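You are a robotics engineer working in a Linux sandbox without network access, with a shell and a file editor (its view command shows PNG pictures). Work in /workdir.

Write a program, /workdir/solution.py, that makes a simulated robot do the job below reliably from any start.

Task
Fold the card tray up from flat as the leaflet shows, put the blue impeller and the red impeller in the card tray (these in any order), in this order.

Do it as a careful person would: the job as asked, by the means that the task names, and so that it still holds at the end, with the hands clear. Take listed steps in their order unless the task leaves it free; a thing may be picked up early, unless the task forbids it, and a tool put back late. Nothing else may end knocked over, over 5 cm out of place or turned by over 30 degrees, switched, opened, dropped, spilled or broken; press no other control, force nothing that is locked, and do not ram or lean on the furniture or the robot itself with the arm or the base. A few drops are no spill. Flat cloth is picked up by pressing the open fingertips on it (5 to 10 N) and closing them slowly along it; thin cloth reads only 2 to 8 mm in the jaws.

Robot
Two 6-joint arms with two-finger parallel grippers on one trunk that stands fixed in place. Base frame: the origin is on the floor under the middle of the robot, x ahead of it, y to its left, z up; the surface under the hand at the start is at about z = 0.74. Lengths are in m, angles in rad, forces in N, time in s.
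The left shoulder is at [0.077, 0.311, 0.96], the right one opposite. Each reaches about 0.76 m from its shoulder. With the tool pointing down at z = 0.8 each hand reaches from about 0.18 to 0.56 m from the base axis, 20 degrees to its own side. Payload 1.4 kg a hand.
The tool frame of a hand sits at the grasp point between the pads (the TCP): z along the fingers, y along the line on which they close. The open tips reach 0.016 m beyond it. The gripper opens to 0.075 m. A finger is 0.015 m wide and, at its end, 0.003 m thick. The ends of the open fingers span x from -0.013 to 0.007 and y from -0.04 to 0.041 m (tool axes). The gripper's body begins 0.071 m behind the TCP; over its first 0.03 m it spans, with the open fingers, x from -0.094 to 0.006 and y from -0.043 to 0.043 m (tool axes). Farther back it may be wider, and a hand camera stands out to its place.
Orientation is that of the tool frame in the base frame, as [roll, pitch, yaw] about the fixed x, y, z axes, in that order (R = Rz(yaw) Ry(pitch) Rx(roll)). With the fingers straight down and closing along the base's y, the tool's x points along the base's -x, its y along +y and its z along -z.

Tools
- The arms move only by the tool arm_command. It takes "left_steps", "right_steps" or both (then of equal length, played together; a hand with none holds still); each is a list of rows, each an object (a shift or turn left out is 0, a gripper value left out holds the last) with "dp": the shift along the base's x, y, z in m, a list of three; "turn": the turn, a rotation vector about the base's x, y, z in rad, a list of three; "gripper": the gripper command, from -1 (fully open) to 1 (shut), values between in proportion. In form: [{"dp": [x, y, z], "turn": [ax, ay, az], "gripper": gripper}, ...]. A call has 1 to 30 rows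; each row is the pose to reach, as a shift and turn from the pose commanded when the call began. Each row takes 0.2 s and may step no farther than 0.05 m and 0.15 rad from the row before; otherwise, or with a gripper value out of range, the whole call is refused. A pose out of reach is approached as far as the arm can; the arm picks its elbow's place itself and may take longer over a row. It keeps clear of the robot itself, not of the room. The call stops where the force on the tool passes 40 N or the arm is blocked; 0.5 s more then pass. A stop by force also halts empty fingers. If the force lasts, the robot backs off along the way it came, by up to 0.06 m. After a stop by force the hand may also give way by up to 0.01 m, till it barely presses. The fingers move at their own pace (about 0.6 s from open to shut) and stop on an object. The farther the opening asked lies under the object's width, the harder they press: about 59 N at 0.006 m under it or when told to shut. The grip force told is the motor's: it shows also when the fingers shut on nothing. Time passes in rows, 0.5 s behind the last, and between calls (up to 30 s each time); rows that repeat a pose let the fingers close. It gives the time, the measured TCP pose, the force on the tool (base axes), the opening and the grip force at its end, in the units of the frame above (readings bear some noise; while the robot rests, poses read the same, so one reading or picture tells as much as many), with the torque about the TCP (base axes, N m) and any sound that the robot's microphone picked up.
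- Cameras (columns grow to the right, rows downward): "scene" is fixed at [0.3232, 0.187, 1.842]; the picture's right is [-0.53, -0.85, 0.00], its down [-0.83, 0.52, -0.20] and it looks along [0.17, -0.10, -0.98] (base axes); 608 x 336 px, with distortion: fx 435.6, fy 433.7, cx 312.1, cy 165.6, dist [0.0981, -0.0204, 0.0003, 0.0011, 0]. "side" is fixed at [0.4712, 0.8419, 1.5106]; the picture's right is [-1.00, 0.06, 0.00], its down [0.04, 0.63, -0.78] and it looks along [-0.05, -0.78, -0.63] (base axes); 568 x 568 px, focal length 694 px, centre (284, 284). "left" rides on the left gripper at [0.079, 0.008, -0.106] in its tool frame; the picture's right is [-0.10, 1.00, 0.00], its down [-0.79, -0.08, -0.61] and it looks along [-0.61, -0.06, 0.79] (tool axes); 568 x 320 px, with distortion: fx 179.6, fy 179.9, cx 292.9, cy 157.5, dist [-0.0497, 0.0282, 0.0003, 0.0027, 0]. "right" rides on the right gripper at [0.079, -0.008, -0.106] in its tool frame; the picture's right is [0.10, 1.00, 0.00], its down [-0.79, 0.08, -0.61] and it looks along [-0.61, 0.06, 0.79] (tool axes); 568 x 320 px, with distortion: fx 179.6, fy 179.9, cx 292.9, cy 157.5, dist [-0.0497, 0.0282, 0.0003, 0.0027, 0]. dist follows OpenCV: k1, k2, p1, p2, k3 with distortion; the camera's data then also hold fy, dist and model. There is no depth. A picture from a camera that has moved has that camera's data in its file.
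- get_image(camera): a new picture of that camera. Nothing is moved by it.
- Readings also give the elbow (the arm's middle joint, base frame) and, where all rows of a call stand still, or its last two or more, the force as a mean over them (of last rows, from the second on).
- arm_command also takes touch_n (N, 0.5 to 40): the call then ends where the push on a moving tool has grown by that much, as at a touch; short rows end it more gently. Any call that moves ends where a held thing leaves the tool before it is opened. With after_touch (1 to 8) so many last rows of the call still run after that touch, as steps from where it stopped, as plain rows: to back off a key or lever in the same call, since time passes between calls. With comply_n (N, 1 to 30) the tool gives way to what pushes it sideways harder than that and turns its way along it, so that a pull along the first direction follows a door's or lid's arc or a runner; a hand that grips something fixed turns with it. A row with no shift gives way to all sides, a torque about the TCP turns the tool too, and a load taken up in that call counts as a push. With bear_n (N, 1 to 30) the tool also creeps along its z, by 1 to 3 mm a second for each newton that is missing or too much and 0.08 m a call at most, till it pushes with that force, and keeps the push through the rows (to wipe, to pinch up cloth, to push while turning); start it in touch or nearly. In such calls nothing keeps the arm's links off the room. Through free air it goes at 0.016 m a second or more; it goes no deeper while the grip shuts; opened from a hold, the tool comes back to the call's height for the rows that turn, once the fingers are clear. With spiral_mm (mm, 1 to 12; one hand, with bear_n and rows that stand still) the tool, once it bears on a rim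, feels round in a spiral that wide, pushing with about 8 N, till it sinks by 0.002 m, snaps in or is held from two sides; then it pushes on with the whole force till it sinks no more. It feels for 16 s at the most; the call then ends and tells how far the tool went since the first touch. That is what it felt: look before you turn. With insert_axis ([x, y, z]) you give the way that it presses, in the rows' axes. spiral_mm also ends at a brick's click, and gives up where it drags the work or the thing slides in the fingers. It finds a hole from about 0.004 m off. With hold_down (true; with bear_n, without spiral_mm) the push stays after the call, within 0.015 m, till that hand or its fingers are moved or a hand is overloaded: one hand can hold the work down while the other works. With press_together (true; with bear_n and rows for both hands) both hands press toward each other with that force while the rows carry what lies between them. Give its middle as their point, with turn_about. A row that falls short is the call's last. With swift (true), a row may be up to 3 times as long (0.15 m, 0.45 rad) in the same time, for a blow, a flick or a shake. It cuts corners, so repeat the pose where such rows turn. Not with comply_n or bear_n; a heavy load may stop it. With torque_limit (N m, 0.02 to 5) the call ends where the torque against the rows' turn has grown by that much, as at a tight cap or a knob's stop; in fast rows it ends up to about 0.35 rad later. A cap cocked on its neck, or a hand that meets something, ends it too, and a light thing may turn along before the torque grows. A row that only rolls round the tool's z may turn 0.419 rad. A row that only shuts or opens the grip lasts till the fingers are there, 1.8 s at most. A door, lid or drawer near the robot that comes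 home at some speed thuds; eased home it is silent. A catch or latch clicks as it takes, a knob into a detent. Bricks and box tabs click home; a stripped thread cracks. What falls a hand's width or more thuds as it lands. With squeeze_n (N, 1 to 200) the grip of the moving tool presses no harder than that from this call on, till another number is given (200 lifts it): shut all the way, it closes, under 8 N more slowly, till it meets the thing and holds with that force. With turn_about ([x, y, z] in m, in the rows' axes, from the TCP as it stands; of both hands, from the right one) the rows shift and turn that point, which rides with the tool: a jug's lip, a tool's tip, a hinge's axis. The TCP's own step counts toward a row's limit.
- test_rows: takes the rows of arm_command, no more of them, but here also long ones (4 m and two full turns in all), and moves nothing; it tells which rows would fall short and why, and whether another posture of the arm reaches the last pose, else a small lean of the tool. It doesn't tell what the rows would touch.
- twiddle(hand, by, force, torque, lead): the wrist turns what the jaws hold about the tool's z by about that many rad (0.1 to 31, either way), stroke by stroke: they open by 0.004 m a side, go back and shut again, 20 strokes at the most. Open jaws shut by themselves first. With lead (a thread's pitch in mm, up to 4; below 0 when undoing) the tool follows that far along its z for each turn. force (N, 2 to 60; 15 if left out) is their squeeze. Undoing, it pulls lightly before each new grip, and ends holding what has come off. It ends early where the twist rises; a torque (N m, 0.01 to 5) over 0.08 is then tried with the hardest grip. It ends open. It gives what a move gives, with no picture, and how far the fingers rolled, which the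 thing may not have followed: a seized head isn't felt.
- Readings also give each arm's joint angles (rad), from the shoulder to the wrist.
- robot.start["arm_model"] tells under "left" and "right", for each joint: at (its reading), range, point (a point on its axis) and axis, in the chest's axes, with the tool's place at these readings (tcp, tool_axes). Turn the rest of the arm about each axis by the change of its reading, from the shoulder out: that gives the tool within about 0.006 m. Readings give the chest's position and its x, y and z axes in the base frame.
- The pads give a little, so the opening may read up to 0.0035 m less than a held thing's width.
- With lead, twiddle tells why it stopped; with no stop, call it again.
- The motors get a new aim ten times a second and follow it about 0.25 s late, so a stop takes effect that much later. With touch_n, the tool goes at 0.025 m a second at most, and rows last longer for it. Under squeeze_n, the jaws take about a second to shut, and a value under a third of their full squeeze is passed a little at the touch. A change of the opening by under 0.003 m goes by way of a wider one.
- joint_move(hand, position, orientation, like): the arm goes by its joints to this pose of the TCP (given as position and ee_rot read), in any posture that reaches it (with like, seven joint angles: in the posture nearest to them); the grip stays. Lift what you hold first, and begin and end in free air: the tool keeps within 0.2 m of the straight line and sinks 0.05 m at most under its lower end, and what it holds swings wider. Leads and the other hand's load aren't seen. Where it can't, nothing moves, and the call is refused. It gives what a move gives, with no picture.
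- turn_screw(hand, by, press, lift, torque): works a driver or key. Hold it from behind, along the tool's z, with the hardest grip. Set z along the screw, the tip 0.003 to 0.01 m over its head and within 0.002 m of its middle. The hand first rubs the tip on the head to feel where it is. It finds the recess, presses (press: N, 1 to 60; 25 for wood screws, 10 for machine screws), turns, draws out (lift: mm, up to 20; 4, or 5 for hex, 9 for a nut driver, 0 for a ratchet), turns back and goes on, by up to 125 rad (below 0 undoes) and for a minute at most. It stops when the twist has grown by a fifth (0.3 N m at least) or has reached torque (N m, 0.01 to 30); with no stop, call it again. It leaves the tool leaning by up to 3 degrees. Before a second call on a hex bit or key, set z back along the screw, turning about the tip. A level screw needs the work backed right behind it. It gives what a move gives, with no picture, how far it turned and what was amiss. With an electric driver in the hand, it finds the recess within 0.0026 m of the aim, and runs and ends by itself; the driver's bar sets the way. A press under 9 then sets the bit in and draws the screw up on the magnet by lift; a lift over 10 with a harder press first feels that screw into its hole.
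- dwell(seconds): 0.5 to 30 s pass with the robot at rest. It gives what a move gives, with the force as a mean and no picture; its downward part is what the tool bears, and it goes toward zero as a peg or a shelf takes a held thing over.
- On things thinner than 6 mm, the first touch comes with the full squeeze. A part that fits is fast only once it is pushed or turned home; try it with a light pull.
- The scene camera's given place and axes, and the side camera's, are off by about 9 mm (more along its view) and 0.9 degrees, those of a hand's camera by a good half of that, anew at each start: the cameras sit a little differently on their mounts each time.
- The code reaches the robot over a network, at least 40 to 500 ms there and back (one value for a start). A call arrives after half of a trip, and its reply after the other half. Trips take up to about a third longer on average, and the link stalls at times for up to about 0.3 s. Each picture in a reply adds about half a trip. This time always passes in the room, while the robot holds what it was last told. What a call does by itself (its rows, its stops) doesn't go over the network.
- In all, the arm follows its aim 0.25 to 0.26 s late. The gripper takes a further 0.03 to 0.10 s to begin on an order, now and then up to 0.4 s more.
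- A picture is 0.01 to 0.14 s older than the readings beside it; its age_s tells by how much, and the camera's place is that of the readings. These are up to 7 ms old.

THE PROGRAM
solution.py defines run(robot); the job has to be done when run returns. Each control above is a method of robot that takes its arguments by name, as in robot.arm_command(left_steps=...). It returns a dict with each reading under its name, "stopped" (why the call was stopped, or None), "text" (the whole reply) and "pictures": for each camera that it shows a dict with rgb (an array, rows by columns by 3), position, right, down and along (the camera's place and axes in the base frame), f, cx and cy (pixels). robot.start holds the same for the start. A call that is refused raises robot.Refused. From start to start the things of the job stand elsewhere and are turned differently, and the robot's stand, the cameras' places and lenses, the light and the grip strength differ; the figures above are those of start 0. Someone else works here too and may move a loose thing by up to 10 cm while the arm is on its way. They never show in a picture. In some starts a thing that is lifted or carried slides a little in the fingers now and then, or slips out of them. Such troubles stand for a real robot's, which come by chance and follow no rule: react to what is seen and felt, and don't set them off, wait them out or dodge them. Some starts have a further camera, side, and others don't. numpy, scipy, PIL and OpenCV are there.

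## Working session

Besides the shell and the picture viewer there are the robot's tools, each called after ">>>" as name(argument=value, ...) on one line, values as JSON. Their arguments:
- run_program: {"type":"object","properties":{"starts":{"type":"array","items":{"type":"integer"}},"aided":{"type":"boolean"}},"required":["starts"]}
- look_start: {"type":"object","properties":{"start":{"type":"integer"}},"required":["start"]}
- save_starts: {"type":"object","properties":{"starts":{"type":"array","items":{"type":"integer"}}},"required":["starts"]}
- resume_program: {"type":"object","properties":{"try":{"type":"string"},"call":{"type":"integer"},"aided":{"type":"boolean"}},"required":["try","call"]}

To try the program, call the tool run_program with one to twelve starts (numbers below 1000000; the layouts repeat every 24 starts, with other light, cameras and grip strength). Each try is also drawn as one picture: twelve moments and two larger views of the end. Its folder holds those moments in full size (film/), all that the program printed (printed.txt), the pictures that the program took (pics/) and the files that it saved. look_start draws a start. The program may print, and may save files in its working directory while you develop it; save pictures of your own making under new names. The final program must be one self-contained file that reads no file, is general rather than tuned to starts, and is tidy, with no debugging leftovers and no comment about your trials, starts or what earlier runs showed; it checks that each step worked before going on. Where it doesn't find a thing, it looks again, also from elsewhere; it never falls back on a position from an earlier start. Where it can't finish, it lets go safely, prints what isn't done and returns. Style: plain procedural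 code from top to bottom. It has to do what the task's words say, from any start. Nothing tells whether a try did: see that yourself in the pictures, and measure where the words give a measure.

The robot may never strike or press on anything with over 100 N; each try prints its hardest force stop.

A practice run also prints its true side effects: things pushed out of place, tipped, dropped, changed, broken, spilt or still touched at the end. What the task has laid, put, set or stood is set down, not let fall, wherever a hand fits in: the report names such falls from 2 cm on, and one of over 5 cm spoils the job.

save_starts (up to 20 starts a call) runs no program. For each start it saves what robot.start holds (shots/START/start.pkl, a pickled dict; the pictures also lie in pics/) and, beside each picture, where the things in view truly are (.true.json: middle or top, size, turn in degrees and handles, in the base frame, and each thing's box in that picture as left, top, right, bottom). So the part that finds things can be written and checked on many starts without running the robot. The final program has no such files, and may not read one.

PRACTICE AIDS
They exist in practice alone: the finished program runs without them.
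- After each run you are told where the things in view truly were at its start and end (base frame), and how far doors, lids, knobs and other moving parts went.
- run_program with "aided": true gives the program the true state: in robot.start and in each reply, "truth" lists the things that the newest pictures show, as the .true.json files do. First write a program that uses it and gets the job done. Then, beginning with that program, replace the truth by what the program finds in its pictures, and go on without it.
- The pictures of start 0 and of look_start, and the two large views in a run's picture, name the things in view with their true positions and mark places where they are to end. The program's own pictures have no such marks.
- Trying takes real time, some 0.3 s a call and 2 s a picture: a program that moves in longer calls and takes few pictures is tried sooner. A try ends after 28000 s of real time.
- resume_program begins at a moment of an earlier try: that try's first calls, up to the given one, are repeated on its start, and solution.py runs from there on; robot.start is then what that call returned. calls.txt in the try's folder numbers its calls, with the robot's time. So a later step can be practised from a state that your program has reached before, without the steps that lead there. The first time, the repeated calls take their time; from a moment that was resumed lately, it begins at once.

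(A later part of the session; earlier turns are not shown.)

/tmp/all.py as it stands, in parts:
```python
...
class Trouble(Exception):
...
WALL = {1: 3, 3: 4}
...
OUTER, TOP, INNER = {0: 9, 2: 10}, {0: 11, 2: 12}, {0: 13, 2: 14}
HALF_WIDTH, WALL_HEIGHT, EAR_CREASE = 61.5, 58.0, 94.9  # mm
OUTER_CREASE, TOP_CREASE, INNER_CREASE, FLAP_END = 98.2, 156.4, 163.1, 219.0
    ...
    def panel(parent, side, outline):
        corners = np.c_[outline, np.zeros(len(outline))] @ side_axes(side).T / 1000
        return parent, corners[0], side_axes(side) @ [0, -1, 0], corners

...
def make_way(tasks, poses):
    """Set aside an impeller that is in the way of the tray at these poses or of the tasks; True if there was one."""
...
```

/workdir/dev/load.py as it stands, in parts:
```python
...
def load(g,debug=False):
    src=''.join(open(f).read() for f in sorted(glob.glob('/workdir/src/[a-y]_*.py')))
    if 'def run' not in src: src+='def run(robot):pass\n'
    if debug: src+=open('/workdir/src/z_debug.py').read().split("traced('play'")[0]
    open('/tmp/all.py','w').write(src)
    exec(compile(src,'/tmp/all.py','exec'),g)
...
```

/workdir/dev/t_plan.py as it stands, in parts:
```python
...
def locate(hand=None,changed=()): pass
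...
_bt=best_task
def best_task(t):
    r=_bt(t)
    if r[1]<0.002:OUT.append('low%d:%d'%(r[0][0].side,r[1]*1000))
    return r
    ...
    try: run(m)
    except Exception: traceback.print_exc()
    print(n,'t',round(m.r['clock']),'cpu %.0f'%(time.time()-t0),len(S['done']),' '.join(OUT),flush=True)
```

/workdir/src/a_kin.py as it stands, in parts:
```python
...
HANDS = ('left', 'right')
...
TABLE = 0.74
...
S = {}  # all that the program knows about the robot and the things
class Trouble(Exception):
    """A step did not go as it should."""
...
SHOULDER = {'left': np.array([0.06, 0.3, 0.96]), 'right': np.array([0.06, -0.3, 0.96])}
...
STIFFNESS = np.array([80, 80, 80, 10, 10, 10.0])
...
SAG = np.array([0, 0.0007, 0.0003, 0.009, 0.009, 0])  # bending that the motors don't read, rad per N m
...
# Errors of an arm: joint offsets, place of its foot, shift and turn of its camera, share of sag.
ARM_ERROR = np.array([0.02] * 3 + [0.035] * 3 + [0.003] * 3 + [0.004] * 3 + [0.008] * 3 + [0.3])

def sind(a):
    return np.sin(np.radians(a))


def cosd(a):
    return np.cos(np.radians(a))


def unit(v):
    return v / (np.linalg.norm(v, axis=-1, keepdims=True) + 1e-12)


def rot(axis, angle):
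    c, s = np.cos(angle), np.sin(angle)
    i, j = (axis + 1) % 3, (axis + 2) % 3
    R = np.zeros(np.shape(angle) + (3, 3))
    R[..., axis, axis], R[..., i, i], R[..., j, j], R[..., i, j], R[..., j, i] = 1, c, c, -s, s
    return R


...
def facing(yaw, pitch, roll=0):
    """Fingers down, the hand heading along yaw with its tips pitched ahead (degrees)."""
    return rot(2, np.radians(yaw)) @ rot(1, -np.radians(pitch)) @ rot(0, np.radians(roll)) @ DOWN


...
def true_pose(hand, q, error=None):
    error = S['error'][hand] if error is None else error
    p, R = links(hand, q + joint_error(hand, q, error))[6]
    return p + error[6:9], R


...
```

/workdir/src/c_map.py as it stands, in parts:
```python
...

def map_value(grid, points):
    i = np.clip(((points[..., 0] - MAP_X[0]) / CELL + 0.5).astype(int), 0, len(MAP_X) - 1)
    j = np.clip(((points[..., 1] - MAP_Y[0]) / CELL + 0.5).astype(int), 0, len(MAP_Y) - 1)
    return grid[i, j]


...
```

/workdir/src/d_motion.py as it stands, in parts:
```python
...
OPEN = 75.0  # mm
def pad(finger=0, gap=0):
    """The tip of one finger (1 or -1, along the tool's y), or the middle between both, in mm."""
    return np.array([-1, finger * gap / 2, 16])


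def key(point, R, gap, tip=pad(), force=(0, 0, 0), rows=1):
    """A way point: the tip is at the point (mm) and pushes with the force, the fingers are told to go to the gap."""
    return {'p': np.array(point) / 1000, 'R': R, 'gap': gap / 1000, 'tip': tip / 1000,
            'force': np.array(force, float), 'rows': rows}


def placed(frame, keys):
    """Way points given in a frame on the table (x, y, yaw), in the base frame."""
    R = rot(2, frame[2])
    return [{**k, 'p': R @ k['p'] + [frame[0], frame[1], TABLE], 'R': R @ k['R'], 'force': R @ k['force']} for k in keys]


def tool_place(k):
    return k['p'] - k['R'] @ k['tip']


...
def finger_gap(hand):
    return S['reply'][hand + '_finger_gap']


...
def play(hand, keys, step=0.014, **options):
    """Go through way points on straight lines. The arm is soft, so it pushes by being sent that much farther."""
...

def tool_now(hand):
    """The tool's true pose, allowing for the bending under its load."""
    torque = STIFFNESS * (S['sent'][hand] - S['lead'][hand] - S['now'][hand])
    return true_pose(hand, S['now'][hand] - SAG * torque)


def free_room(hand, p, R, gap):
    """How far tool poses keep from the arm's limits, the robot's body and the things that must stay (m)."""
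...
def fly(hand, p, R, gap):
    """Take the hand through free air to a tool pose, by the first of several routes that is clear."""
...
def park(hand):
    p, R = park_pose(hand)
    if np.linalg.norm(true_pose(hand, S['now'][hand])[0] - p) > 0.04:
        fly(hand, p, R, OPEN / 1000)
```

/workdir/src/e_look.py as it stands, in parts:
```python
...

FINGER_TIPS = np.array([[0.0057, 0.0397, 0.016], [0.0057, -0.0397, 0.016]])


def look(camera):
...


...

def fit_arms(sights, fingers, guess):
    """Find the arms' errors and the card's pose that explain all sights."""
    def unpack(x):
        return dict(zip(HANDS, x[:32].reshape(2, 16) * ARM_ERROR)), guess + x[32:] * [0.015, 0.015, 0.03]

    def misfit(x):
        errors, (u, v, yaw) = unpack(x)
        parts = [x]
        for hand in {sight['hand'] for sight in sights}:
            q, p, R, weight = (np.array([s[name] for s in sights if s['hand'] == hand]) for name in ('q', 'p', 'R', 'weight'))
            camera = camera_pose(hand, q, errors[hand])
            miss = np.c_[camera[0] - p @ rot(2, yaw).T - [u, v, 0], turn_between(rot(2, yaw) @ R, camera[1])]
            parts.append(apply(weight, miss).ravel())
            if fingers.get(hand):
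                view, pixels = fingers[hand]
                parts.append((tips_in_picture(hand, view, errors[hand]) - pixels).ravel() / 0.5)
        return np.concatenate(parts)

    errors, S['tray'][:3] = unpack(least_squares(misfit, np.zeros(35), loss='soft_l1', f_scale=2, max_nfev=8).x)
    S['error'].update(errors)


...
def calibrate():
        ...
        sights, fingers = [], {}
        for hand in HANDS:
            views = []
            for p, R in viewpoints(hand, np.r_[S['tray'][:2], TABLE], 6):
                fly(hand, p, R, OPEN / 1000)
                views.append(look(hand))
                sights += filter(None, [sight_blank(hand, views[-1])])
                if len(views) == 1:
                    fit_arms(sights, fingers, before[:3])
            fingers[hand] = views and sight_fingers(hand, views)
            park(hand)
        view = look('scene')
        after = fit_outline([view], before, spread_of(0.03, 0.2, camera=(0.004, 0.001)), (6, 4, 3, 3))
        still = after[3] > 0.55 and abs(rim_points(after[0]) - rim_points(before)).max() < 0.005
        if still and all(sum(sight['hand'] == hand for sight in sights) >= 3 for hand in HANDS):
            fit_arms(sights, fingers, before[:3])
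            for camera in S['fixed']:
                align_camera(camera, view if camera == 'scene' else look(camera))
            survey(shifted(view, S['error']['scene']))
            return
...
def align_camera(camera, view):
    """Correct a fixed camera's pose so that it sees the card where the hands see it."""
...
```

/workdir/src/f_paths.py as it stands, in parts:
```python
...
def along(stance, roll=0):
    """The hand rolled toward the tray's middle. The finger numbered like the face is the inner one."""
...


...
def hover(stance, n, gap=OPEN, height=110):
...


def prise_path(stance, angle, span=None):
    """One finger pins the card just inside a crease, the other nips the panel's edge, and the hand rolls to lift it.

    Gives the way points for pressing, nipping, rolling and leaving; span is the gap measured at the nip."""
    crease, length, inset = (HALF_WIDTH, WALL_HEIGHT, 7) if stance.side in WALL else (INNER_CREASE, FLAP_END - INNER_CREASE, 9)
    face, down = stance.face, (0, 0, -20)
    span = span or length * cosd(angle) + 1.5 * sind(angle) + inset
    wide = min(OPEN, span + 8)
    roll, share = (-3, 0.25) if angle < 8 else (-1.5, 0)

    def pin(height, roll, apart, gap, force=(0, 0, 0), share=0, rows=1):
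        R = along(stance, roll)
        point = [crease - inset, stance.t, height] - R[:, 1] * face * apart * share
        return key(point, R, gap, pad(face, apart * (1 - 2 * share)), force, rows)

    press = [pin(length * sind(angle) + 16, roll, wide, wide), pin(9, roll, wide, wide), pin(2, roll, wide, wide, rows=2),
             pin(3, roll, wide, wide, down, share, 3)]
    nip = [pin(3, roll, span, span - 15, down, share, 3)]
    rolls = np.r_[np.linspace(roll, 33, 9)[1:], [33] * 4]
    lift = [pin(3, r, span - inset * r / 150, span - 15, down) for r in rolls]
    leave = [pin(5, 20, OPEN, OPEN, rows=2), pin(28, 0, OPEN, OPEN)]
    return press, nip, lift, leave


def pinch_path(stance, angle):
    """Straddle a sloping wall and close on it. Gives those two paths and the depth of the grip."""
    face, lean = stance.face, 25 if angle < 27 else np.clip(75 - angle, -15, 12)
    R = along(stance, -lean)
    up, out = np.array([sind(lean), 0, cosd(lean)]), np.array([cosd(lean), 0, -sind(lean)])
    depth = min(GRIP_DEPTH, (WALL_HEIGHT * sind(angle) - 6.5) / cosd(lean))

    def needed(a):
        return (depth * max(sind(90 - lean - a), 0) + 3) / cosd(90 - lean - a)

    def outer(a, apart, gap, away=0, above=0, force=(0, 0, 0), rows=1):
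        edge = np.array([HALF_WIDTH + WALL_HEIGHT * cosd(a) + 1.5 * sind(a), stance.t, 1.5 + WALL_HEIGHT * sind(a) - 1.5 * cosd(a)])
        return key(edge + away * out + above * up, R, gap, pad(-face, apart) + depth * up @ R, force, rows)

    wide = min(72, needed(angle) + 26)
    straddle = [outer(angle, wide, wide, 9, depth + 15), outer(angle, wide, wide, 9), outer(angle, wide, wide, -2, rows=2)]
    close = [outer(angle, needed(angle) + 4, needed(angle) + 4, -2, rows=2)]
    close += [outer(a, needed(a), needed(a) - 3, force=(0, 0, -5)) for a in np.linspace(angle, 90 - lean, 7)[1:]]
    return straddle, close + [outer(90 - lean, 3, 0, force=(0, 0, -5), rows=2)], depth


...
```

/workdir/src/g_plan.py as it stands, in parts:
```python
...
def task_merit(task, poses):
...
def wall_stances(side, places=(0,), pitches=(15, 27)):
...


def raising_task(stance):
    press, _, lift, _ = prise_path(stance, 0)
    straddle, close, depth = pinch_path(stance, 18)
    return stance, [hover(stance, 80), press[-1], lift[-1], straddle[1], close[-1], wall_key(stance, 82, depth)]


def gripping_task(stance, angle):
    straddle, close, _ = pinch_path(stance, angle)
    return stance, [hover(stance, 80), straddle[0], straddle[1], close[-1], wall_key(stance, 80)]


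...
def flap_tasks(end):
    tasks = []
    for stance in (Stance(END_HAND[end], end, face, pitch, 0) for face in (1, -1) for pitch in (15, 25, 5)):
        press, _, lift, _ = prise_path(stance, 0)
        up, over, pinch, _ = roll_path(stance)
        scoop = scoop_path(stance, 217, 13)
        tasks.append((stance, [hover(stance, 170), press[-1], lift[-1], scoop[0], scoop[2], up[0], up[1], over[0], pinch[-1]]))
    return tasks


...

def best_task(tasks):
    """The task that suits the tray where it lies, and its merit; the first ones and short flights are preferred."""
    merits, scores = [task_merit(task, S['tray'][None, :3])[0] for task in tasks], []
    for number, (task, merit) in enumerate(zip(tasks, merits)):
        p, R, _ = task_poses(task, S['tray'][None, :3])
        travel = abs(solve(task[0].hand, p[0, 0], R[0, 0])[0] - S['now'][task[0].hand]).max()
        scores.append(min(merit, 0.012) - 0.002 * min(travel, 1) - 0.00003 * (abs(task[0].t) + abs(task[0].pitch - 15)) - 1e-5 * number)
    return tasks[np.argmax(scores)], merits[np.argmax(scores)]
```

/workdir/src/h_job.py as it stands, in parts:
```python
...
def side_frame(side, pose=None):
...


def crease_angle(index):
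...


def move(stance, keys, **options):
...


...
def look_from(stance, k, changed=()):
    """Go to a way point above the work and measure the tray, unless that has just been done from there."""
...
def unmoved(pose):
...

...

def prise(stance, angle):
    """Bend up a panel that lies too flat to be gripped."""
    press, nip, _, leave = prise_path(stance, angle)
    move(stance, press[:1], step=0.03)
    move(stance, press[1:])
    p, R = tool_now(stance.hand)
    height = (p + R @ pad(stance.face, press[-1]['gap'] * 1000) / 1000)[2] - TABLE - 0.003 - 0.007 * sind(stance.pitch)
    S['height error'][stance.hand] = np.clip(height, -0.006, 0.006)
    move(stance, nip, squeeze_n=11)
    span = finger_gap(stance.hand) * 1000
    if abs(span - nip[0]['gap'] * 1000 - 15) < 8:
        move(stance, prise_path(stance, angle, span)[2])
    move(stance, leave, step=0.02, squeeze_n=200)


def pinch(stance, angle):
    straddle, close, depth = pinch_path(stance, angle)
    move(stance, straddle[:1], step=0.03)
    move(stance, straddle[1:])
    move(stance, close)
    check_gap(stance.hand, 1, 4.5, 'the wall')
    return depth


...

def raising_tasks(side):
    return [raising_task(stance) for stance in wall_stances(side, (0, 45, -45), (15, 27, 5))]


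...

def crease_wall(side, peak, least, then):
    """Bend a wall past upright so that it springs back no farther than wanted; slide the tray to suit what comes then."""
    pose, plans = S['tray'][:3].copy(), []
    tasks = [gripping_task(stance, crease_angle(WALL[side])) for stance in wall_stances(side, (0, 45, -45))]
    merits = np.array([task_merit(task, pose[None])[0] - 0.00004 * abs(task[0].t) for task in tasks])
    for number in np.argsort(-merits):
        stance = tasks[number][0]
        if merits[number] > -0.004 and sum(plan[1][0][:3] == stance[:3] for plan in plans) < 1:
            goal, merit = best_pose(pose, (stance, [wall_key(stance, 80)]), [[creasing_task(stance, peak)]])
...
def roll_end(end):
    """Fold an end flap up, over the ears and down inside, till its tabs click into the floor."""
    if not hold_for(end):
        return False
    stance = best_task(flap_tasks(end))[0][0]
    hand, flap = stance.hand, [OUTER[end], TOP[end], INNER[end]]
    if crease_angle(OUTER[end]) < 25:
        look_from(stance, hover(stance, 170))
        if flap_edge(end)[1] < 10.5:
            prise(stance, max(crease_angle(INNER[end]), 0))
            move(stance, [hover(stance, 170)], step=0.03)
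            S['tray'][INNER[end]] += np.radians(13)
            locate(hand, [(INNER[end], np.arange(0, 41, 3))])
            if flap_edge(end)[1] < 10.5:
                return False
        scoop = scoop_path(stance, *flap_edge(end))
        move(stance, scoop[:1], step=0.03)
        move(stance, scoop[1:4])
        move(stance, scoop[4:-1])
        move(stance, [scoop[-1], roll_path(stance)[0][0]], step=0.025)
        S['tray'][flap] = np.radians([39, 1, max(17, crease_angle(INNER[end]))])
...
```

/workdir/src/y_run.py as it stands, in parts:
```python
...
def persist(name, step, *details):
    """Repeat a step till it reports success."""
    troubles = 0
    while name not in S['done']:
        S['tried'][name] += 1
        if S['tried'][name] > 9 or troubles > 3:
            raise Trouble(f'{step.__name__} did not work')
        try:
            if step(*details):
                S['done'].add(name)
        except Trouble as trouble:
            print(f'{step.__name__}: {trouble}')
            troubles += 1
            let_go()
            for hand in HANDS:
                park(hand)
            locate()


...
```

```bash
cd /workdir && python3 - <<'E'
import re
def sub(f,a,b,count=1):
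    s=open(f).read(); assert a in s,(f,a[:50]); open(f,'w').write(s.replace(a,b,count))
def between(f,a,b,new):
    s=open(f).read(); i=s.index(a); j=s.index(b,i); open(f,'w').write(s[:i]+new+s[j:])
between('src/f_paths.py','def prise_path','def pinch_path','''def panel_span(stance):
    """Where the panel that is prised up on this side has its crease, and its length."""
    return (HALF_WIDTH, WALL_HEIGHT) if stance.side in WALL else (INNER_CREASE, FLAP_END - INNER_CREASE)


def nip_path(stance, angle):
    """Press both open fingers down, the outer one just beyond a panel's edge, and close them to nip the panel."""
    crease, length = panel_span(stance)
    n, R = crease + length * cosd(angle) + 1.5 * sind(angle) + 5, along(stance, -3)

    def at(height, apart, gap, press=0, share=1, rows=1):
        point = [n, stance.t, height] + R[:, 1] * stance.face * apart * (1 - share)
        return key(point, R, gap, pad(stance.face, apart * (1 - 2 * share)), (0, 0, -press), rows)

    return [at(14 + angle, OPEN, OPEN), at(0, OPEN, OPEN, rows=2), at(0, OPEN, OPEN, 16, 0.4, 3)], [at(0, 70, 55, 16, 0.4, 3)]


def prise_path(stance, n, span, top):
    """Roll the hand about its inner finger, which pins the card at n, so that the outer one lifts the panel."""
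    def at(height, roll, gap, force=(0, 0, 0), rows=1):
        return key((n, stance.t, height), along(stance, roll), gap, pad(stance.face, span), force, rows)

    lift = [at(3, roll, span - 12, (-3, 0, -16)) for roll in [1, *np.arange(5, top, 5), top, top, top]]
    return lift, [at(5, top * 2 / 3, OPEN, rows=2), at(40, 0, OPEN)]


''')
sub('src/f_paths.py',"face, lean = stance.face, 25 if angle < 27 else np.clip(75 - angle, -15, 12)","face, lean = stance.face, np.interp(angle, (33, 46, 63, 90), (25, 12, 12, -15))")
between('src/g_plan.py','def raising_task','def gripping_task','''def prising_keys(stance, top):
    return [nip_path(stance, 0)[0][-1], prise_path(stance, panel_span(stance)[0], 60, top)[0][-1]]


def raising_task(stance, top=35):
    return stance, [hover(stance, 80)] + prising_keys(stance, top)


''')
sub('src/g_plan.py',"        press, _, lift, _ = prise_path(stance, 0)\n        up,","        up,")
sub('src/g_plan.py',"[hover(stance, 170), press[-1], lift[-1], scoop[0]","[hover(stance, 170), *prising_keys(stance, 35), scoop[0]")
sub('src/g_plan.py',"def best_task(tasks):","def best_task(tasks, pitch=15):")
sub('src/g_plan.py',"abs(task[0].pitch - 15)","abs(task[0].pitch - pitch)")
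between('src/h_job.py','def prise(','def pinch(','''def prise(stance, angle):
    """Bend up a panel that lies too flat to be gripped. Gives the angle at which it will come to rest."""
    hand, frame = stance.hand, side_frame(stance.side)
    top = max(top for top in (35, 40, 45) if top == 35 or task_merit((stance, prising_keys(stance, top)), S['tray'][None, :3]) > 0)
    press, nip = nip_path(stance, angle)
    move(stance, press[:1], step=0.03)
    move(stance, press[1:])
    move(stance, nip, squeeze_n=9)
    span = finger_gap(hand) * 1000
    p, R = tool_now(hand)
    n, _, height = (p + R @ pad(stance.face, span) / 1000 - [frame[0], frame[1], TABLE]) @ rot(2, frame[2]) * 1000
    S['height error'][hand] = np.clip(height - 3 - 7 * sind(stance.pitch), -6, 6) / 1000
    lift, leave = prise_path(stance, n, span, top)
    move(stance, lift)
    move(stance, leave, step=0.02, squeeze_n=200)
    return np.interp(angle + top + 3, (38, 52, 78), (14, 23, 37))


''')
between('src/h_job.py','def raising_tasks','def crease_wall','''def raising_tasks(side, top=35):
    return [raising_task(stance, top) for stance in wall_stances(side, (0, 45, -45), (15, 21, 27))]


def raise_wall(side):
    """Bring a side wall up so far that it can be gripped well."""
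    pitch, pose = (15, 27, 21)[S['tried']['up', side] // 2 % 3], S['tray'][:3].copy()
    task, merit = best_task(raising_tasks(side, 45), pitch)
    if merit < 0.001:
        task, merit = best_task(raising_tasks(side), pitch)
    if merit < -0.004:
        raise Trouble('no hand reaches the wall')
    if make_way([task], [pose]):
        return False
    stance = task[0]
    look_from(stance, hover(stance, 80))
    if crease_angle(WALL[side]) < 28 and unmoved(pose):
        S['tray'][WALL[side]] = np.radians(prise(stance, max(crease_angle(WALL[side]), 0)))
        move(stance, [hover(stance, 80)], step=0.03)
        locate(stance.hand, [(WALL[side], np.arange(0, 56, 4))])
    return crease_angle(WALL[side]) >= 28


''')
sub('src/h_job.py',"""            prise(stance, max(crease_angle(INNER[end]), 0))
            move(stance, [hover(stance, 170)], step=0.03)
            S['tray'][INNER[end]] += np.radians(13)
""","""            S['tray'][INNER[end]] = np.radians(prise(stance, max(crease_angle(INNER[end]), 0)))
            move(stance, [hover(stance, 170)], step=0.03)
""")
sub('src/y_run.py',"S['tried'][name] > 9 or troubles > 3","S['tried'][name] > 12 or troubles > 4")
# touches
sub('src/e_look.py',"def fit_arms(sights, fingers, guess):\n    \"\"\"Find the arms' errors and the card's pose that explain all sights.\"\"\"",'''def touch_card(hand):
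    """Press the shut fingertips on the card's floor in several postures; gives the joint angles at each touch."""
    way = unit((S['tray'] - np.r_[SHOULDER[hand], np.zeros(12)])[:2])
    frame, touches = np.r_[S['tray'][:2] - 0.03 * way, np.arctan2(way[1], way[0])], []
    for R in (facing(-55, 15), facing(0, 28), facing(55, 15)):
        above, down, pressed = placed(frame, [key((0, 0, height), R, 0, LOW_CORNER * 1000, (0, 0, -press), 3)
                                              for height, press in ((85, 0), (3, 0), (3, 10))])
        if free_room(hand, np.array([tool_place(above), tool_place(down)]), np.array([down['R']] * 2), 0).min() > 0.005:
            fly(hand, tool_place(above), above['R'], 0)
            play(hand, [down, pressed], step=0.02)
            touches.append(loaded_joints(hand))
            play(hand, [down, above], step=0.025)
    park(hand)
    return np.reshape(touches, (-1, 6))


def fit_arms(sights, fingers, touches, guess):
    """Find the arms' errors and the card's pose that explain all sights and touches."""''')
sub('src/e_look.py',"""        return np.concatenate(parts)
""","""            if hand in touches:
                p, R = true_pose(hand, touches[hand], errors[hand])
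                parts.append(((p + R @ LOW_CORNER)[:, 2] - TABLE - 0.003) / 0.001)
        return np.concatenate(parts)
""")
sub('src/e_look.py',"FINGER_TIPS = np.array([[0.0057, 0.0397, 0.016], [0.0057, -0.0397, 0.016]])","FINGER_TIPS = np.array([[0.0057, 0.0397, 0.016], [0.0057, -0.0397, 0.016]])\nLOW_CORNER = FINGER_TIPS.mean(0)")
sub('src/e_look.py',"                    fit_arms(sights, fingers, before[:3])","                    fit_arms(sights, fingers, {}, before[:3])")
sub('src/e_look.py',"""            fit_arms(sights, fingers, before[:3])
            for camera in S['fixed']:
                align_camera(camera, view if camera == 'scene' else look(camera))
""","""            views = {camera: view if camera == 'scene' else look(camera) for camera in S['fixed']}
            fit_arms(sights, fingers, {}, before[:3])
            fit_arms(sights, fingers, {hand: touch_card(hand) for hand in HANDS}, before[:3])
            for camera in views:
                align_camera(camera, views[camera])
""")
sub('src/d_motion.py','''def tool_now(hand):
    """The tool's true pose, allowing for the bending under its load."""
    torque = STIFFNESS * (S['sent'][hand] - S['lead'][hand] - S['now'][hand])
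    return true_pose(hand, S['now'][hand] - SAG * torque)
''','''def loaded_joints(hand):
    """The joint angles, allowing for the bending under the hand's load."""
    return S['now'][hand] - SAG * STIFFNESS * (S['sent'][hand] - S['lead'][hand] - S['now'][hand])


def tool_now(hand):
    return true_pose(hand, loaded_joints(hand))
''')
sub('src/c_map.py','def map_value','def map_value')
E
sed -i 's/ARM_ERROR = np.array(\[0.02\] \* 3 + \[0.035\] \* 3 + \[0.003\] \* 3 + \[0.004\] \* 3/ARM_ERROR = np.array([0.02] * 3 + [0.035] * 3 + [0.003] * 3 + [0.005, 0.004, 0.006]/' src/a_kin.py; grep -n "^ARM_ERROR" src/a_kin.py
(python3 dev/t_plan.py 0 1 2 3 4 5 6 7 8 9 10 11 > /tmp/p1.txt 2>&1 &  python3 dev/t_plan.py 12 13 14 15 16 17 18 19 20 21 22 23 > /tmp/p2.txt 2>&1; wait); cat /tmp/p1.txt /tmp/p2.txt | cut -c1-260
```

```text
46:ARM_ERROR = np.array([0.02] * 3 + [0.035] * 3 + [0.003] * 3 + [0.005, 0.004, 0.006] + [0.008] * 3 + [0.3])
Traceback (most recent call last):
  File "/workdir/dev/t_plan.py", line 55, in <module>
    try: run(m)
         ~~~^^^
  File "/tmp/all.py", line 1727, in run
    work()
    ~~~~^^
  File "/tmp/all.py", line 1713, in work
    fold_walls()
    ~~~~~~~~~~^^
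  File "/tmp/all.py", line 1706, in fold_walls
    persist(('up', FAR_WALL), raise_wall, FAR_WALL)
    ~~~~~~~^^^^^^^^^^^^^^^^^^^^^^^^^^^^^^^^^^^^^^^^
  File "/tmp/all.py", line 1689, in persist
    if step(*details):
       ~~~~^^^^^^^^^^
  File "/tmp/all.py", line 1354, in raise_wall
    task, merit = best_task(raising_tasks(side, 45), pitch)
                  ~~~~~~~~~^^^^^^^^^^^^^^^^^^^^^^^^^^^^^^^^
TypeError: best_task() takes 1 positional argument but 2 were given
0 t 6 cpu 2 0 
Traceback (most recent call last):
  File "/workdir/dev/t_plan.py", line 55, in <module>
    try: run(m)
         ~~~^^^
  File "/tmp/all.py", line 1727, in run
    work()
    ~~~~^^
  File "/tmp/all.py", line 1713, in work
    fold_walls()
    ~~~~~~~~~~^^
  File "/tmp/all.py", line 1704, in fold_walls
    persist(('up', NEAR_WALL), raise_wall, NEAR_WALL)
    ~~~~~~~^^^^^^^^^^^^^^^^^^^^^^^^^^^^^^^^^^^^^^^^^^
  File "/tmp/all.py", line 1689, in persist
    if step(*details):
       ~~~~^^^^^^^^^^
  File "/tmp/all.py", line 1354, in raise_wall
    task, merit = best_task(raising_tasks(side, 45), pitch)
                  ~~~~~~~~~^^^^^^^^^^^^^^^^^^^^^^^^^^^^^^^^
TypeError: best_task() takes 1 positional argument but 2 were given
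1 t 7 cpu 2 0 low3:1
Traceback (most recent call last):
  File "/workdir/dev/t_plan.py", line 55, in <module>
    try: run(m)
         ~~~^^^
  File "/tmp/all.py", line 1727, in run
    work()
    ~~~~^^
  File "/tmp/all.py", line 1713, in work
    fold_walls()
    ~~~~~~~~~~^^
  File "/tmp/all.py", line 1706, in fold_walls
    persist(('up', FAR_WALL), raise_wall, FAR_WALL)
    ~~~~~~~^^^^^^^^^^^^^^^^^^^^^^^^^^^^^^^^^^^^^^^^
  File "/tmp/all.py", line 1689, in persist
    if step(*details):
       ~~~~^^^^^^^^^^
  File "/tmp/all.py", line 1354, in raise_wall
    task, merit = best_task(raising_tasks(side, 45), pitch)
                  ~~~~~~~~~^^^^^^^^^^^^^^^^^^^^^^^^^^^^^^^^
TypeError: best_task() takes 1 positional argument but 2 were given
2 t 5 cpu 2 0 
Traceback (most recent call last):
  File "/workdir/dev/t_plan.py", line 55, in <module>
    try: run(m)
         ~~~^^^
  File "/tmp/all.py", line 1727, in run
    work()
    ~~~~^^
  File "/tmp/all.py", line 1713, in work
    fold_walls()
    ~~~~~~~~~~^^
  File "/tmp/all.py", line 1706, in fold_walls
    persist(('up', FAR_WALL), raise_wall, FAR_WALL)
    ~~~~~~~^^^^^^^^^^^^^^^^^^^^^^^^^^^^^^^^^^^^^^^^
  File "/tmp/all.py", line 1689, in persist
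    if step(*details):
       ~~~~^^^^^^^^^^
  File "/tmp/all.py", line 1354, in raise_wall
    task, merit = best_task(raising_tasks(side, 45), pitch)
                  ~~~~~~~~~^^^^^^^^^^^^^^^^^^^^^^^^^^^^^^^^
TypeError: best_task() takes 1 positional argument but 2 were given
3 t 5 cpu 3 0 
Traceback (most recent call last):
  File "/workdir/dev/t_plan.py", line 55, in <module>
    try: run(m)
         ~~~^^^
  File "/tmp/all.py", line 1727, in run
    work()
    ~~~~^^
  File "/tmp/all.py", line 1713, in work
    fold_walls()
    ~~~~~~~~~~^^
  File "/tmp/all.py", line 1706, in fold_walls
    persist(('up', FAR_WALL), raise_wall, FAR_WALL)
    ~~~~~~~^^^^^^^^^^^^^^^^^^^^^^^^^^^^^^^^^^^^^^^^
  File "/tmp/all.py", line 1689, in persist
    if step(*details):
       ~~~~^^^^^^^^^^
  File "/tmp/all.py", line 1354, in raise_wall
    task, merit = best_task(raising_tasks(side, 45), pitch)
                  ~~~~~~~~~^^^^^^^^^^^^^^^^^^^^^^^^^^^^^^^^
TypeError: best_task() takes 1 positional argument but 2 were given
4 t 6 cpu 2 0 
Traceback (most recent call last):
  File "/workdir/dev/t_plan.py", line 55, in <module>
    try: run(m)
         ~~~^^^
  File "/tmp/all.py", line 1727, in run
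    work()
    ~~~~^^
  File "/tmp/all.py", line 1713, in work
    fold_walls()
    ~~~~~~~~~~^^
  File "/tmp/all.py", line 1706, in fold_walls
    persist(('up', FAR_WALL), raise_wall, FAR_WALL)
    ~~~~~~~^^^^^^^^^^^^^^^^^^^^^^^^^^^^^^^^^^^^^^^^
  File "/tmp/all.py", line 1689, in persist
    if step(*details):
       ~~~~^^^^^^^^^^
  File "/tmp/all.py", line 1354, in raise_wall
    task, merit = best_task(raising_tasks(side, 45), pitch)
                  ~~~~~~~~~^^^^^^^^^^^^^^^^^^^^^^^^^^^^^^^^
TypeError: best_task() takes 1 positional argument but 2 were given
5 t 3 cpu 3 0 
Traceback (most recent call last):
  File "/workdir/dev/t_plan.py", line 55, in <module>
    try: run(m)
         ~~~^^^
  File "/tmp/all.py", line 1727, in run
    work()
    ~~~~^^
  File "/tmp/all.py", line 1713, in work
    fold_walls()
    ~~~~~~~~~~^^
  File "/tmp/all.py", line 1706, in fold_walls
    persist(('up', FAR_WALL), raise_wall, FAR_WALL)
    ~~~~~~~^^^^^^^^^^^^^^^^^^^^^^^^^^^^^^^^^^^^^^^^
  File "/tmp/all.py", line 1689, in persist
    if step(*details):
       ~~~~^^^^^^^^^^
  File "/tmp/all.py", line 1354, in raise_wall
    task, merit = best_task(raising_tasks(side, 45), pitch)
                  ~~~~~~~~~^^^^^^^^^^^^^^^^^^^^^^^^^^^^^^^^
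TypeError: best_task() takes 1 positional argument but 2 were given
6 t 5 cpu 2 0 
Traceback (most recent call last):
  File "/workdir/dev/t_plan.py", line 55, in <module>
    try: run(m)
         ~~~^^^
  File "/tmp/all.py", line 1727, in run
    work()
    ~~~~^^
  File "/tmp/all.py", line 1713, in work
    fold_walls()
    ~~~~~~~~~~^^
  File "/tmp/all.py", line 1706, in fold_walls
    persist(('up', FAR_WALL), raise_wall, FAR_WALL)
    ~~~~~~~^^^^^^^^^^^^^^^^^^^^^^^^^^^^^^^^^^^^^^^^
  File "/tmp/all.py", line 1689, in persist
    if step(*details):
       ~~~~^^^^^^^^^^
  File "/tmp/all.py", line 1354, in raise_wall
    task, merit = best_task(raising_tasks(side, 45), pitch)
                  ~~~~~~~~~^^^^^^^^^^^^^^^^^^^^^^^^^^^^^^^^
TypeError: best_task() takes 1 positional argument but 2 were given
7 t 5 cpu 2 0 
Traceback (most recent call last):
  File "/workdir/dev/t_plan.py", line 55, in <module>
    try: run(m)
         ~~~^^^
  File "/tmp/all.py", line 1727, in run
    work()
    ~~~~^^
  File "/tmp/all.py", line 1713, in work
    fold_walls()
    ~~~~~~~~~~^^
  File "/tmp/all.py", line 1706, in fold_walls
    persist(('up', FAR_WALL), raise_wall, FAR_WALL)
    ~~~~~~~^^^^^^^^^^^^^^^^^^^^^^^^^^^^^^^^^^^^^^^^
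  File "/tmp/all.py", line 1689, in persist
    if step(*details):
       ~~~~^^^^^^^^^^
  File "/tmp/all.py", line 1354, in raise_wall
    task, merit = best_task(raising_tasks(side, 45), pitch)
                  ~~~~~~~~~^^^^^^^^^^^^^^^^^^^^^^^^^^^^^^^^
TypeError: best_task() takes 1 positional argument but 2 were given
8 t 5 cpu 2 0 
Traceback (most recent call last):
  File "/workdir/dev/t_plan.py", line 55, in <module>
    try: run(m)
         ~~~^^^
  File "/tmp/all.py", line 1727, in run
    work()
    ~~~~^^
  File "/tmp/all.py", line 1713, in work
    fold_walls()
    ~~~~~~~~~~^^
  File "/tmp/all.py", line 1706, in fold_walls
    persist(('up', FAR_WALL), raise_wall, FAR_WALL)
    ~~~~~~~^^^^^^^^^^^^^^^^^^^^^^^^^^^^^^^^^^^^^^^^
  File "/tmp/all.py", line 1689, in persist
    if step(*details):
       ~~~~^^^^^^^^^^
  File "/tmp/all.py", line 1354, in raise_wall
    task, merit = best_task(raising_tasks(side, 45), pitch)
                  ~~~~~~~~~^^^^^^^^^^^^^^^^^^^^^^^^^^^^^^^^
TypeError: best_task() takes 1 positional argument but 2 were given
9 t 3 cpu 2 0 
Traceback (most recent call last):
  File "/workdir/dev/t_plan.py", line 55, in <module>
    try: run(m)
         ~~~^^^
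  File "/tmp/all.py", line 1727, in run
    work()
    ~~~~^^
  File "/tmp/all.py", line 1713, in work
    fold_walls()
    ~~~~~~~~~~^^
  File "/tmp/all.py", line 1706, in fold_walls
    persist(('up', FAR_WALL), raise_wall, FAR_WALL)
    ~~~~~~~^^^^^^^^^^^^^^^^^^^^^^^^^^^^^^^^^^^^^^^^
  File "/tmp/all.py", line 1689, in persist
    if step(*details):
       ~~~~^^^^^^^^^^
  File "/tmp/all.py", line 1354, in raise_wall
    task, merit = best_task(raising_tasks(side, 45), pitch)
                  ~~~~~~~~~^^^^^^^^^^^^^^^^^^^^^^^^^^^^^^^^
TypeError: best_task() takes 1 positional argument but 2 were given
10 t 5 cpu 2 0 
Traceback (most recent call last):
  File "/workdir/dev/t_plan.py", line 55, in <module>
    try: run(m)
         ~~~^^^
  File "/tmp/all.py", line 1727, in run
    work()
    ~~~~^^
  File "/tmp/all.py", line 1713, in work
    fold_walls()
    ~~~~~~~~~~^^
  File "/tmp/all.py", line 1706, in fold_walls
    persist(('up', FAR_WALL), raise_wall, FAR_WALL)
    ~~~~~~~^^^^^^^^^^^^^^^^^^^^^^^^^^^^^^^^^^^^^^^^
  File "/tmp/all.py", line 1689, in persist
    if step(*details):
       ~~~~^^^^^^^^^^
  File "/tmp/all.py", line 1354, in raise_wall
    task, merit = best_task(raising_tasks(side, 45), pitch)
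                  ~~~~~~~~~^^^^^^^^^^^^^^^^^^^^^^^^^^^^^^^^
TypeError: best_task() takes 1 positional argument but 2 were given
11 t 4 cpu 2 0 
Traceback (most recent call last):
  File "/workdir/dev/t_plan.py", line 55, in <module>
    try: run(m)
         ~~~^^^
  File "/tmp/all.py", line 1727, in run
    work()
    ~~~~^^
  File "/tmp/all.py", line 1713, in work
    fold_walls()
    ~~~~~~~~~~^^
  File "/tmp/all.py", line 1704, in fold_walls
    persist(('up', NEAR_WALL), raise_wall, NEAR_WALL)
    ~~~~~~~^^^^^^^^^^^^^^^^^^^^^^^^^^^^^^^^^^^^^^^^^^
  File "/tmp/all.py", line 1689, in persist
    if step(*details):
       ~~~~^^^^^^^^^^
  File "/tmp/all.py", line 1354, in raise_wall
    task, merit = best_task(raising_tasks(side, 45), pitch)
                  ~~~~~~~~~^^^^^^^^^^^^^^^^^^^^^^^^^^^^^^^^
TypeError: best_task() takes 1 positional argument but 2 were given
12 t 6 cpu 3 0 low3:-9
Traceback (most recent call last):
  File "/workdir/dev/t_plan.py", line 55, in <module>
    try: run(m)
         ~~~^^^
  File "/tmp/all.py", line 1727, in run
    work()
    ~~~~^^
  File "/tmp/all.py", line 1713, in work
    fold_walls()
    ~~~~~~~~~~^^
  File "/tmp/all.py", line 1706, in fold_walls
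    persist(('up', FAR_WALL), raise_wall, FAR_WALL)
    ~~~~~~~^^^^^^^^^^^^^^^^^^^^^^^^^^^^^^^^^^^^^^^^
  File "/tmp/all.py", line 1689, in persist
    if step(*details):
       ~~~~^^^^^^^^^^
  File "/tmp/all.py", line 1354, in raise_wall
    task, merit = best_task(raising_tasks(side, 45), pitch)
                  ~~~~~~~~~^^^^^^^^^^^^^^^^^^^^^^^^^^^^^^^^
TypeError: best_task() takes 1 positional argument but 2 were given
13 t 5 cpu 3 0 
Traceback (most recent call last):
  File "/workdir/dev/t_plan.py", line 55, in <module>
    try: run(m)
         ~~~^^^
  File "/tmp/all.py", line 1727, in run
    work()
    ~~~~^^
  File "/tmp/all.py", line 1713, in work
    fold_walls()
    ~~~~~~~~~~^^
  File "/tmp/all.py", line 1706, in fold_walls
    persist(('up', FAR_WALL), raise_wall, FAR_WALL)
    ~~~~~~~^^^^^^^^^^^^^^^^^^^^^^^^^^^^^^^^^^^^^^^^
  File "/tmp/all.py", line 1689, in persist
    if step(*details):
       ~~~~^^^^^^^^^^
  File "/tmp/all.py", line 1354, in raise_wall
    task, merit = best_task(raising_tasks(side, 45), pitch)
                  ~~~~~~~~~^^^^^^^^^^^^^^^^^^^^^^^^^^^^^^^^
TypeError: best_task() takes 1 positional argument but 2 were given
14 t 4 cpu 3 0 
Traceback (most recent call last):
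  File "/workdir/dev/t_plan.py", line 55, in <module>
    try: run(m)
         ~~~^^^
  File "/tmp/all.py", line 1727, in run
    work()
    ~~~~^^
  File "/tmp/all.py", line 1713, in work
    fold_walls()
    ~~~~~~~~~~^^
  File "/tmp/all.py", line 1706, in fold_walls
    persist(('up', FAR_WALL), raise_wall, FAR_WALL)
    ~~~~~~~^^^^^^^^^^^^^^^^^^^^^^^^^^^^^^^^^^^^^^^^
  File "/tmp/all.py", line 1689, in persist
    if step(*details):
       ~~~~^^^^^^^^^^
  File "/tmp/all.py", line 1354, in raise_wall
    task, merit = best_task(raising_tasks(side, 45), pitch)
                  ~~~~~~~~~^^^^^^^^^^^^^^^^^^^^^^^^^^^^^^^^
TypeError: best_task() takes 1 positional argument but 2 were given
15 t 7 cpu 2 0 
Traceback (most recent call last):
  File "/workdir/dev/t_plan.py", line 55, in <module>
    try: run(m)
         ~~~^^^
  File "/tmp/all.py", line 1727, in run
    work()
    ~~~~^^
  File "/tmp/all.py", line 1713, in work
    fold_walls()
    ~~~~~~~~~~^^
  File "/tmp/all.py", line 1706, in fold_walls
    persist(('up', FAR_WALL), raise_wall, FAR_WALL)
    ~~~~~~~^^^^^^^^^^^^^^^^^^^^^^^^^^^^^^^^^^^^^^^^
  File "/tmp/all.py", line 1689, in persist
    if step(*details):
       ~~~~^^^^^^^^^^
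  File "/tmp/all.py", line 1354, in raise_wall
    task, merit = best_task(raising_tasks(side, 45), pitch)
                  ~~~~~~~~~^^^^^^^^^^^^^^^^^^^^^^^^^^^^^^^^
TypeError: best_task() takes 1 positional argument but 2 were given
16 t 5 cpu 3 0 
Traceback (most recent call last):
  File "/workdir/dev/t_plan.py", line 55, in <module>
    try: run(m)
         ~~~^^^
  File "/tmp/all.py", line 1727, in run
    work()
    ~~~~^^
  File "/tmp/all.py", line 1713, in work
    fold_walls()
    ~~~~~~~~~~^^
  File "/tmp/all.py", line 1706, in fold_walls
    persist(('up', FAR_WALL), raise_wall, FAR_WALL)
    ~~~~~~~^^^^^^^^^^^^^^^^^^^^^^^^^^^^^^^^^^^^^^^^
  File "/tmp/all.py", line 1689, in persist
    if step(*details):
       ~~~~^^^^^^^^^^
  File "/tmp/all.py", line 1354, in raise_wall
    task, merit = best_task(raising_tasks(side, 45), pitch)
                  ~~~~~~~~~^^^^^^^^^^^^^^^^^^^^^^^^^^^^^^^^
TypeError: best_task() takes 1 positional argument but 2 were given
17 t 5 cpu 2 0 
Traceback (most recent call last):
  File "/workdir/dev/t_plan.py", line 55, in <module>
    try: run(m)
         ~~~^^^
  File "/tmp/all.py", line 1727, in run
    work()
    ~~~~^^
  File "/tmp/all.py", line 1713, in work
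    fold_walls()
    ~~~~~~~~~~^^
  File "/tmp/all.py", line 1706, in fold_walls
    persist(('up', FAR_WALL), raise_wall, FAR_WALL)
    ~~~~~~~^^^^^^^^^^^^^^^^^^^^^^^^^^^^^^^^^^^^^^^^
  File "/tmp/all.py", line 1689, in persist
    if step(*details):
       ~~~~^^^^^^^^^^
  File "/tmp/all.py", line 1354, in raise_wall
    task, merit = best_task(raising_tasks(side, 45), pitch)
                  ~~~~~~~~~^^^^^^^^^^^^^^^^^^^^^^^^^^^^^^^^
TypeError: best_task() takes 1 positional argument but 2 were given
18 t 3 cpu 2 0 
Traceback (most recent call last):
  File "/workdir/dev/t_plan.py", line 55, in <module>
    try: run(m)
         ~~~^^^
  File "/tmp/all.py", line 1727, in run
    work()
    ~~~~^^
  File "/tmp/all.py", line 1713, in work
    fold_walls()
    ~~~~~~~~~~^^
  File "/tmp/all.py", line 1706, in fold_walls
    persist(('up', FAR_WALL), raise_wall, FAR_WALL)
    ~~~~~~~^^^^^^^^^^^^^^^^^^^^^^^^^^^^^^^^^^^^^^^^
  File "/tmp/all.py", line 1689, in persist
    if step(*details):
       ~~~~^^^^^^^^^^
  File "/tmp/all.py", line 1354, in raise_wall
    task, merit = best_task(raising_tasks(side, 45), pitch)
                  ~~~~~~~~~^^^^^^^^^^^^^^^^^^^^^^^^^^^^^^^^
TypeError: best_task() takes 1 positional argument but 2 were given
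19 t 5 cpu 3 0 
Traceback (most recent call last):
  File "/workdir/dev/t_plan.py", line 55, in <module>
    try: run(m)
         ~~~^^^
  File "/tmp/all.py", line 1727, in run
    work()
    ~~~~^^
  File "/tmp/all.py", line 1713, in work
    fold_walls()
    ~~~~~~~~~~^^
  File "/tmp/all.py", line 1706, in fold_walls
    persist(('up', FAR_WALL), raise_wall, FAR_WALL)
    ~~~~~~~^^^^^^^^^^^^^^^^^^^^^^^^^^^^^^^^^^^^^^^^
  File "/tmp/all.py", line 1689, in persist
    if step(*details):
       ~~~~^^^^^^^^^^
  File "/tmp/all.py", line 1354, in raise_wall
    task, merit = best_task(raising_tasks(side, 45), pitch)
                  ~~~~~~~~~^^^^^^^^^^^^^^^^^^^^^^^^^^^^^^^^
TypeError: best_task() takes 1 positional argument but 2 were given
20 t 5 cpu 2 0 
Traceback (most recent call last):
  File "/workdir/dev/t_plan.py", line 55, in <module>
    try: run(m)
         ~~~^^^
  File "/tmp/all.py", line 1727, in run
    work()
    ~~~~^^
  File "/tmp/all.py", line 1713, in work
    fold_walls()
    ~~~~~~~~~~^^
  File "/tmp/all.py", line 1706, in fold_walls
    persist(('up', FAR_WALL), raise_wall, FAR_WALL)
    ~~~~~~~^^^^^^^^^^^^^^^^^^^^^^^^^^^^^^^^^^^^^^^^
  File "/tmp/all.py", line 1689, in persist
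    if step(*details):
       ~~~~^^^^^^^^^^
  File "/tmp/all.py", line 1354, in raise_wall
    task, merit = best_task(raising_tasks(side, 45), pitch)
                  ~~~~~~~~~^^^^^^^^^^^^^^^^^^^^^^^^^^^^^^^^
TypeError: best_task() takes 1 positional argument but 2 were given
21 t 6 cpu 2 0 
Traceback (most recent call last):
  File "/workdir/dev/t_plan.py", line 55, in <module>
    try: run(m)
         ~~~^^^
  File "/tmp/all.py", line 1727, in run
    work()
    ~~~~^^
  File "/tmp/all.py", line 1713, in work
    fold_walls()
    ~~~~~~~~~~^^
  File "/tmp/all.py", line 1706, in fold_walls
    persist(('up', FAR_WALL), raise_wall, FAR_WALL)
    ~~~~~~~^^^^^^^^^^^^^^^^^^^^^^^^^^^^^^^^^^^^^^^^
  File "/tmp/all.py", line 1689, in persist
    if step(*details):
       ~~~~^^^^^^^^^^
  File "/tmp/all.py", line 1354, in raise_wall
    task, merit = best_task(raising_tasks(side, 45), pitch)
                  ~~~~~~~~~^^^^^^^^^^^^^^^^^^^^^^^^^^^^^^^^
TypeError: best_task() takes 1 positional argument but 2 were given
22 t 3 cpu 2 0 
Traceback (most recent call last):
  File "/workdir/dev/t_plan.py", line 55, in <module>
    try: run(m)
         ~~~^^^
  File "/tmp/all.py", line 1727, in run
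    work()
    ~~~~^^
  File "/tmp/all.py", line 1713, in work
    fold_walls()
    ~~~~~~~~~~^^
  File "/tmp/all.py", line 1706, in fold_walls
    persist(('up', FAR_WALL), raise_wall, FAR_WALL)
    ~~~~~~~^^^^^^^^^^^^^^^^^^^^^^^^^^^^^^^^^^^^^^^^
  File "/tmp/all.py", line 1689, in persist
    if step(*details):
       ~~~~^^^^^^^^^^
  File "/tmp/all.py", line 1354, in raise_wall
    task, merit = best_task(raising_tasks(side, 45), pitch)
                  ~~~~~~~~~^^^^^^^^^^^^^^^^^^^^^^^^^^^^^^^^
TypeError: best_task() takes 1 positional argument but 2 were given
23 t 4 cpu 2 0 
```

```bash
cd /workdir && sed -i 's/^def best_task(t):/def best_task(t,*a):/; s/    r=_bt(t)$/    r=_bt(t,*a)/; s/except Exception: traceback.print_exc()/except Exception: print(traceback.format_exc()[-300:]); break/' dev/t_plan.py && cat > dev/plan_all.sh <<'E'
cd /workdir
(python3 dev/t_plan.py 0 1 2 3 4 5 6 7 8 9 10 11 > /tmp/p1.txt 2>&1 &  python3 dev/t_plan.py 12 13 14 15 16 17 18 19 20 21 22 23 > /tmp/p2.txt 2>&1; wait); cat /tmp/p1.txt /tmp/p2.txt | cut -c1-${1:-24} | head -40
E
bash dev/plan_all.sh 60
```

```text
crease_wall: no hand reaches the wall
crease_wall: no hand reaches the wall
crease_wall: no hand reaches the wall
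crease_wall: no hand reaches the wall
crease_wall: no hand reaches the wall
Not done: crease_wall did not work
0 t 41 cpu 3 1 
crease_wall: no hand reaches the wall
crease_wall: no hand reaches the wall
crease_wall: no hand reaches the wall
crease_wall: no hand reaches the wall
crease_wall: no hand reaches the wall
Not done: crease_wall did not work
1 t 108 cpu 3 3 low3:1 low1:-34 low1:-34 low1:-34 low1:-34 l
2 t 387 cpu 4 12 ASIDE red [0.62 0.16]>[0.54 0.26] r1:469,17
3 t 370 cpu 5 12 r1:434,-6,45/20 r1:434,-6,45/20 l1:365,39,9
crease_wall: no hand reaches the wall
crease_wall: no hand reaches the wall
crease_wall: no hand reaches the wall
crease_wall: no hand reaches the wall
crease_wall: no hand reaches the wall
Not done: crease_wall did not work
4 t 42 cpu 3 1 
5 t 366 cpu 5 12 r1:419,-32,29/20 r1:419,-32,29/20 l-1:440,1
crease_wall: no hand reaches the wall
crease_wall: no hand reaches the wall
crease_wall: no hand reaches the wall
crease_wall: no hand reaches the wall
crease_wall: no hand reaches the wall
Not done: crease_wall did not work
6 t 54 cpu 3 1 ASIDE red [0.38 0.34]>[0.32 0.44]
7 t 384 cpu 5 12 r1:380,-160,48/17 r1:380,-160,48/20 l1:335,
8 t 368 cpu 5 12 r1:420,-154,23/20 r1:420,-154,23/20 l-1:410
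crease_wall: no hand reaches the wall
crease_wall: no hand reaches the wall
crease_wall: no hand reaches the wall
crease_wall: no hand reaches the wall
crease_wall: no hand reaches the wall
Not done: crease_wall did not work
9 t 58 cpu 3 1 ASIDE red [0.48 0.1 ]>[0.54 0.18]
```

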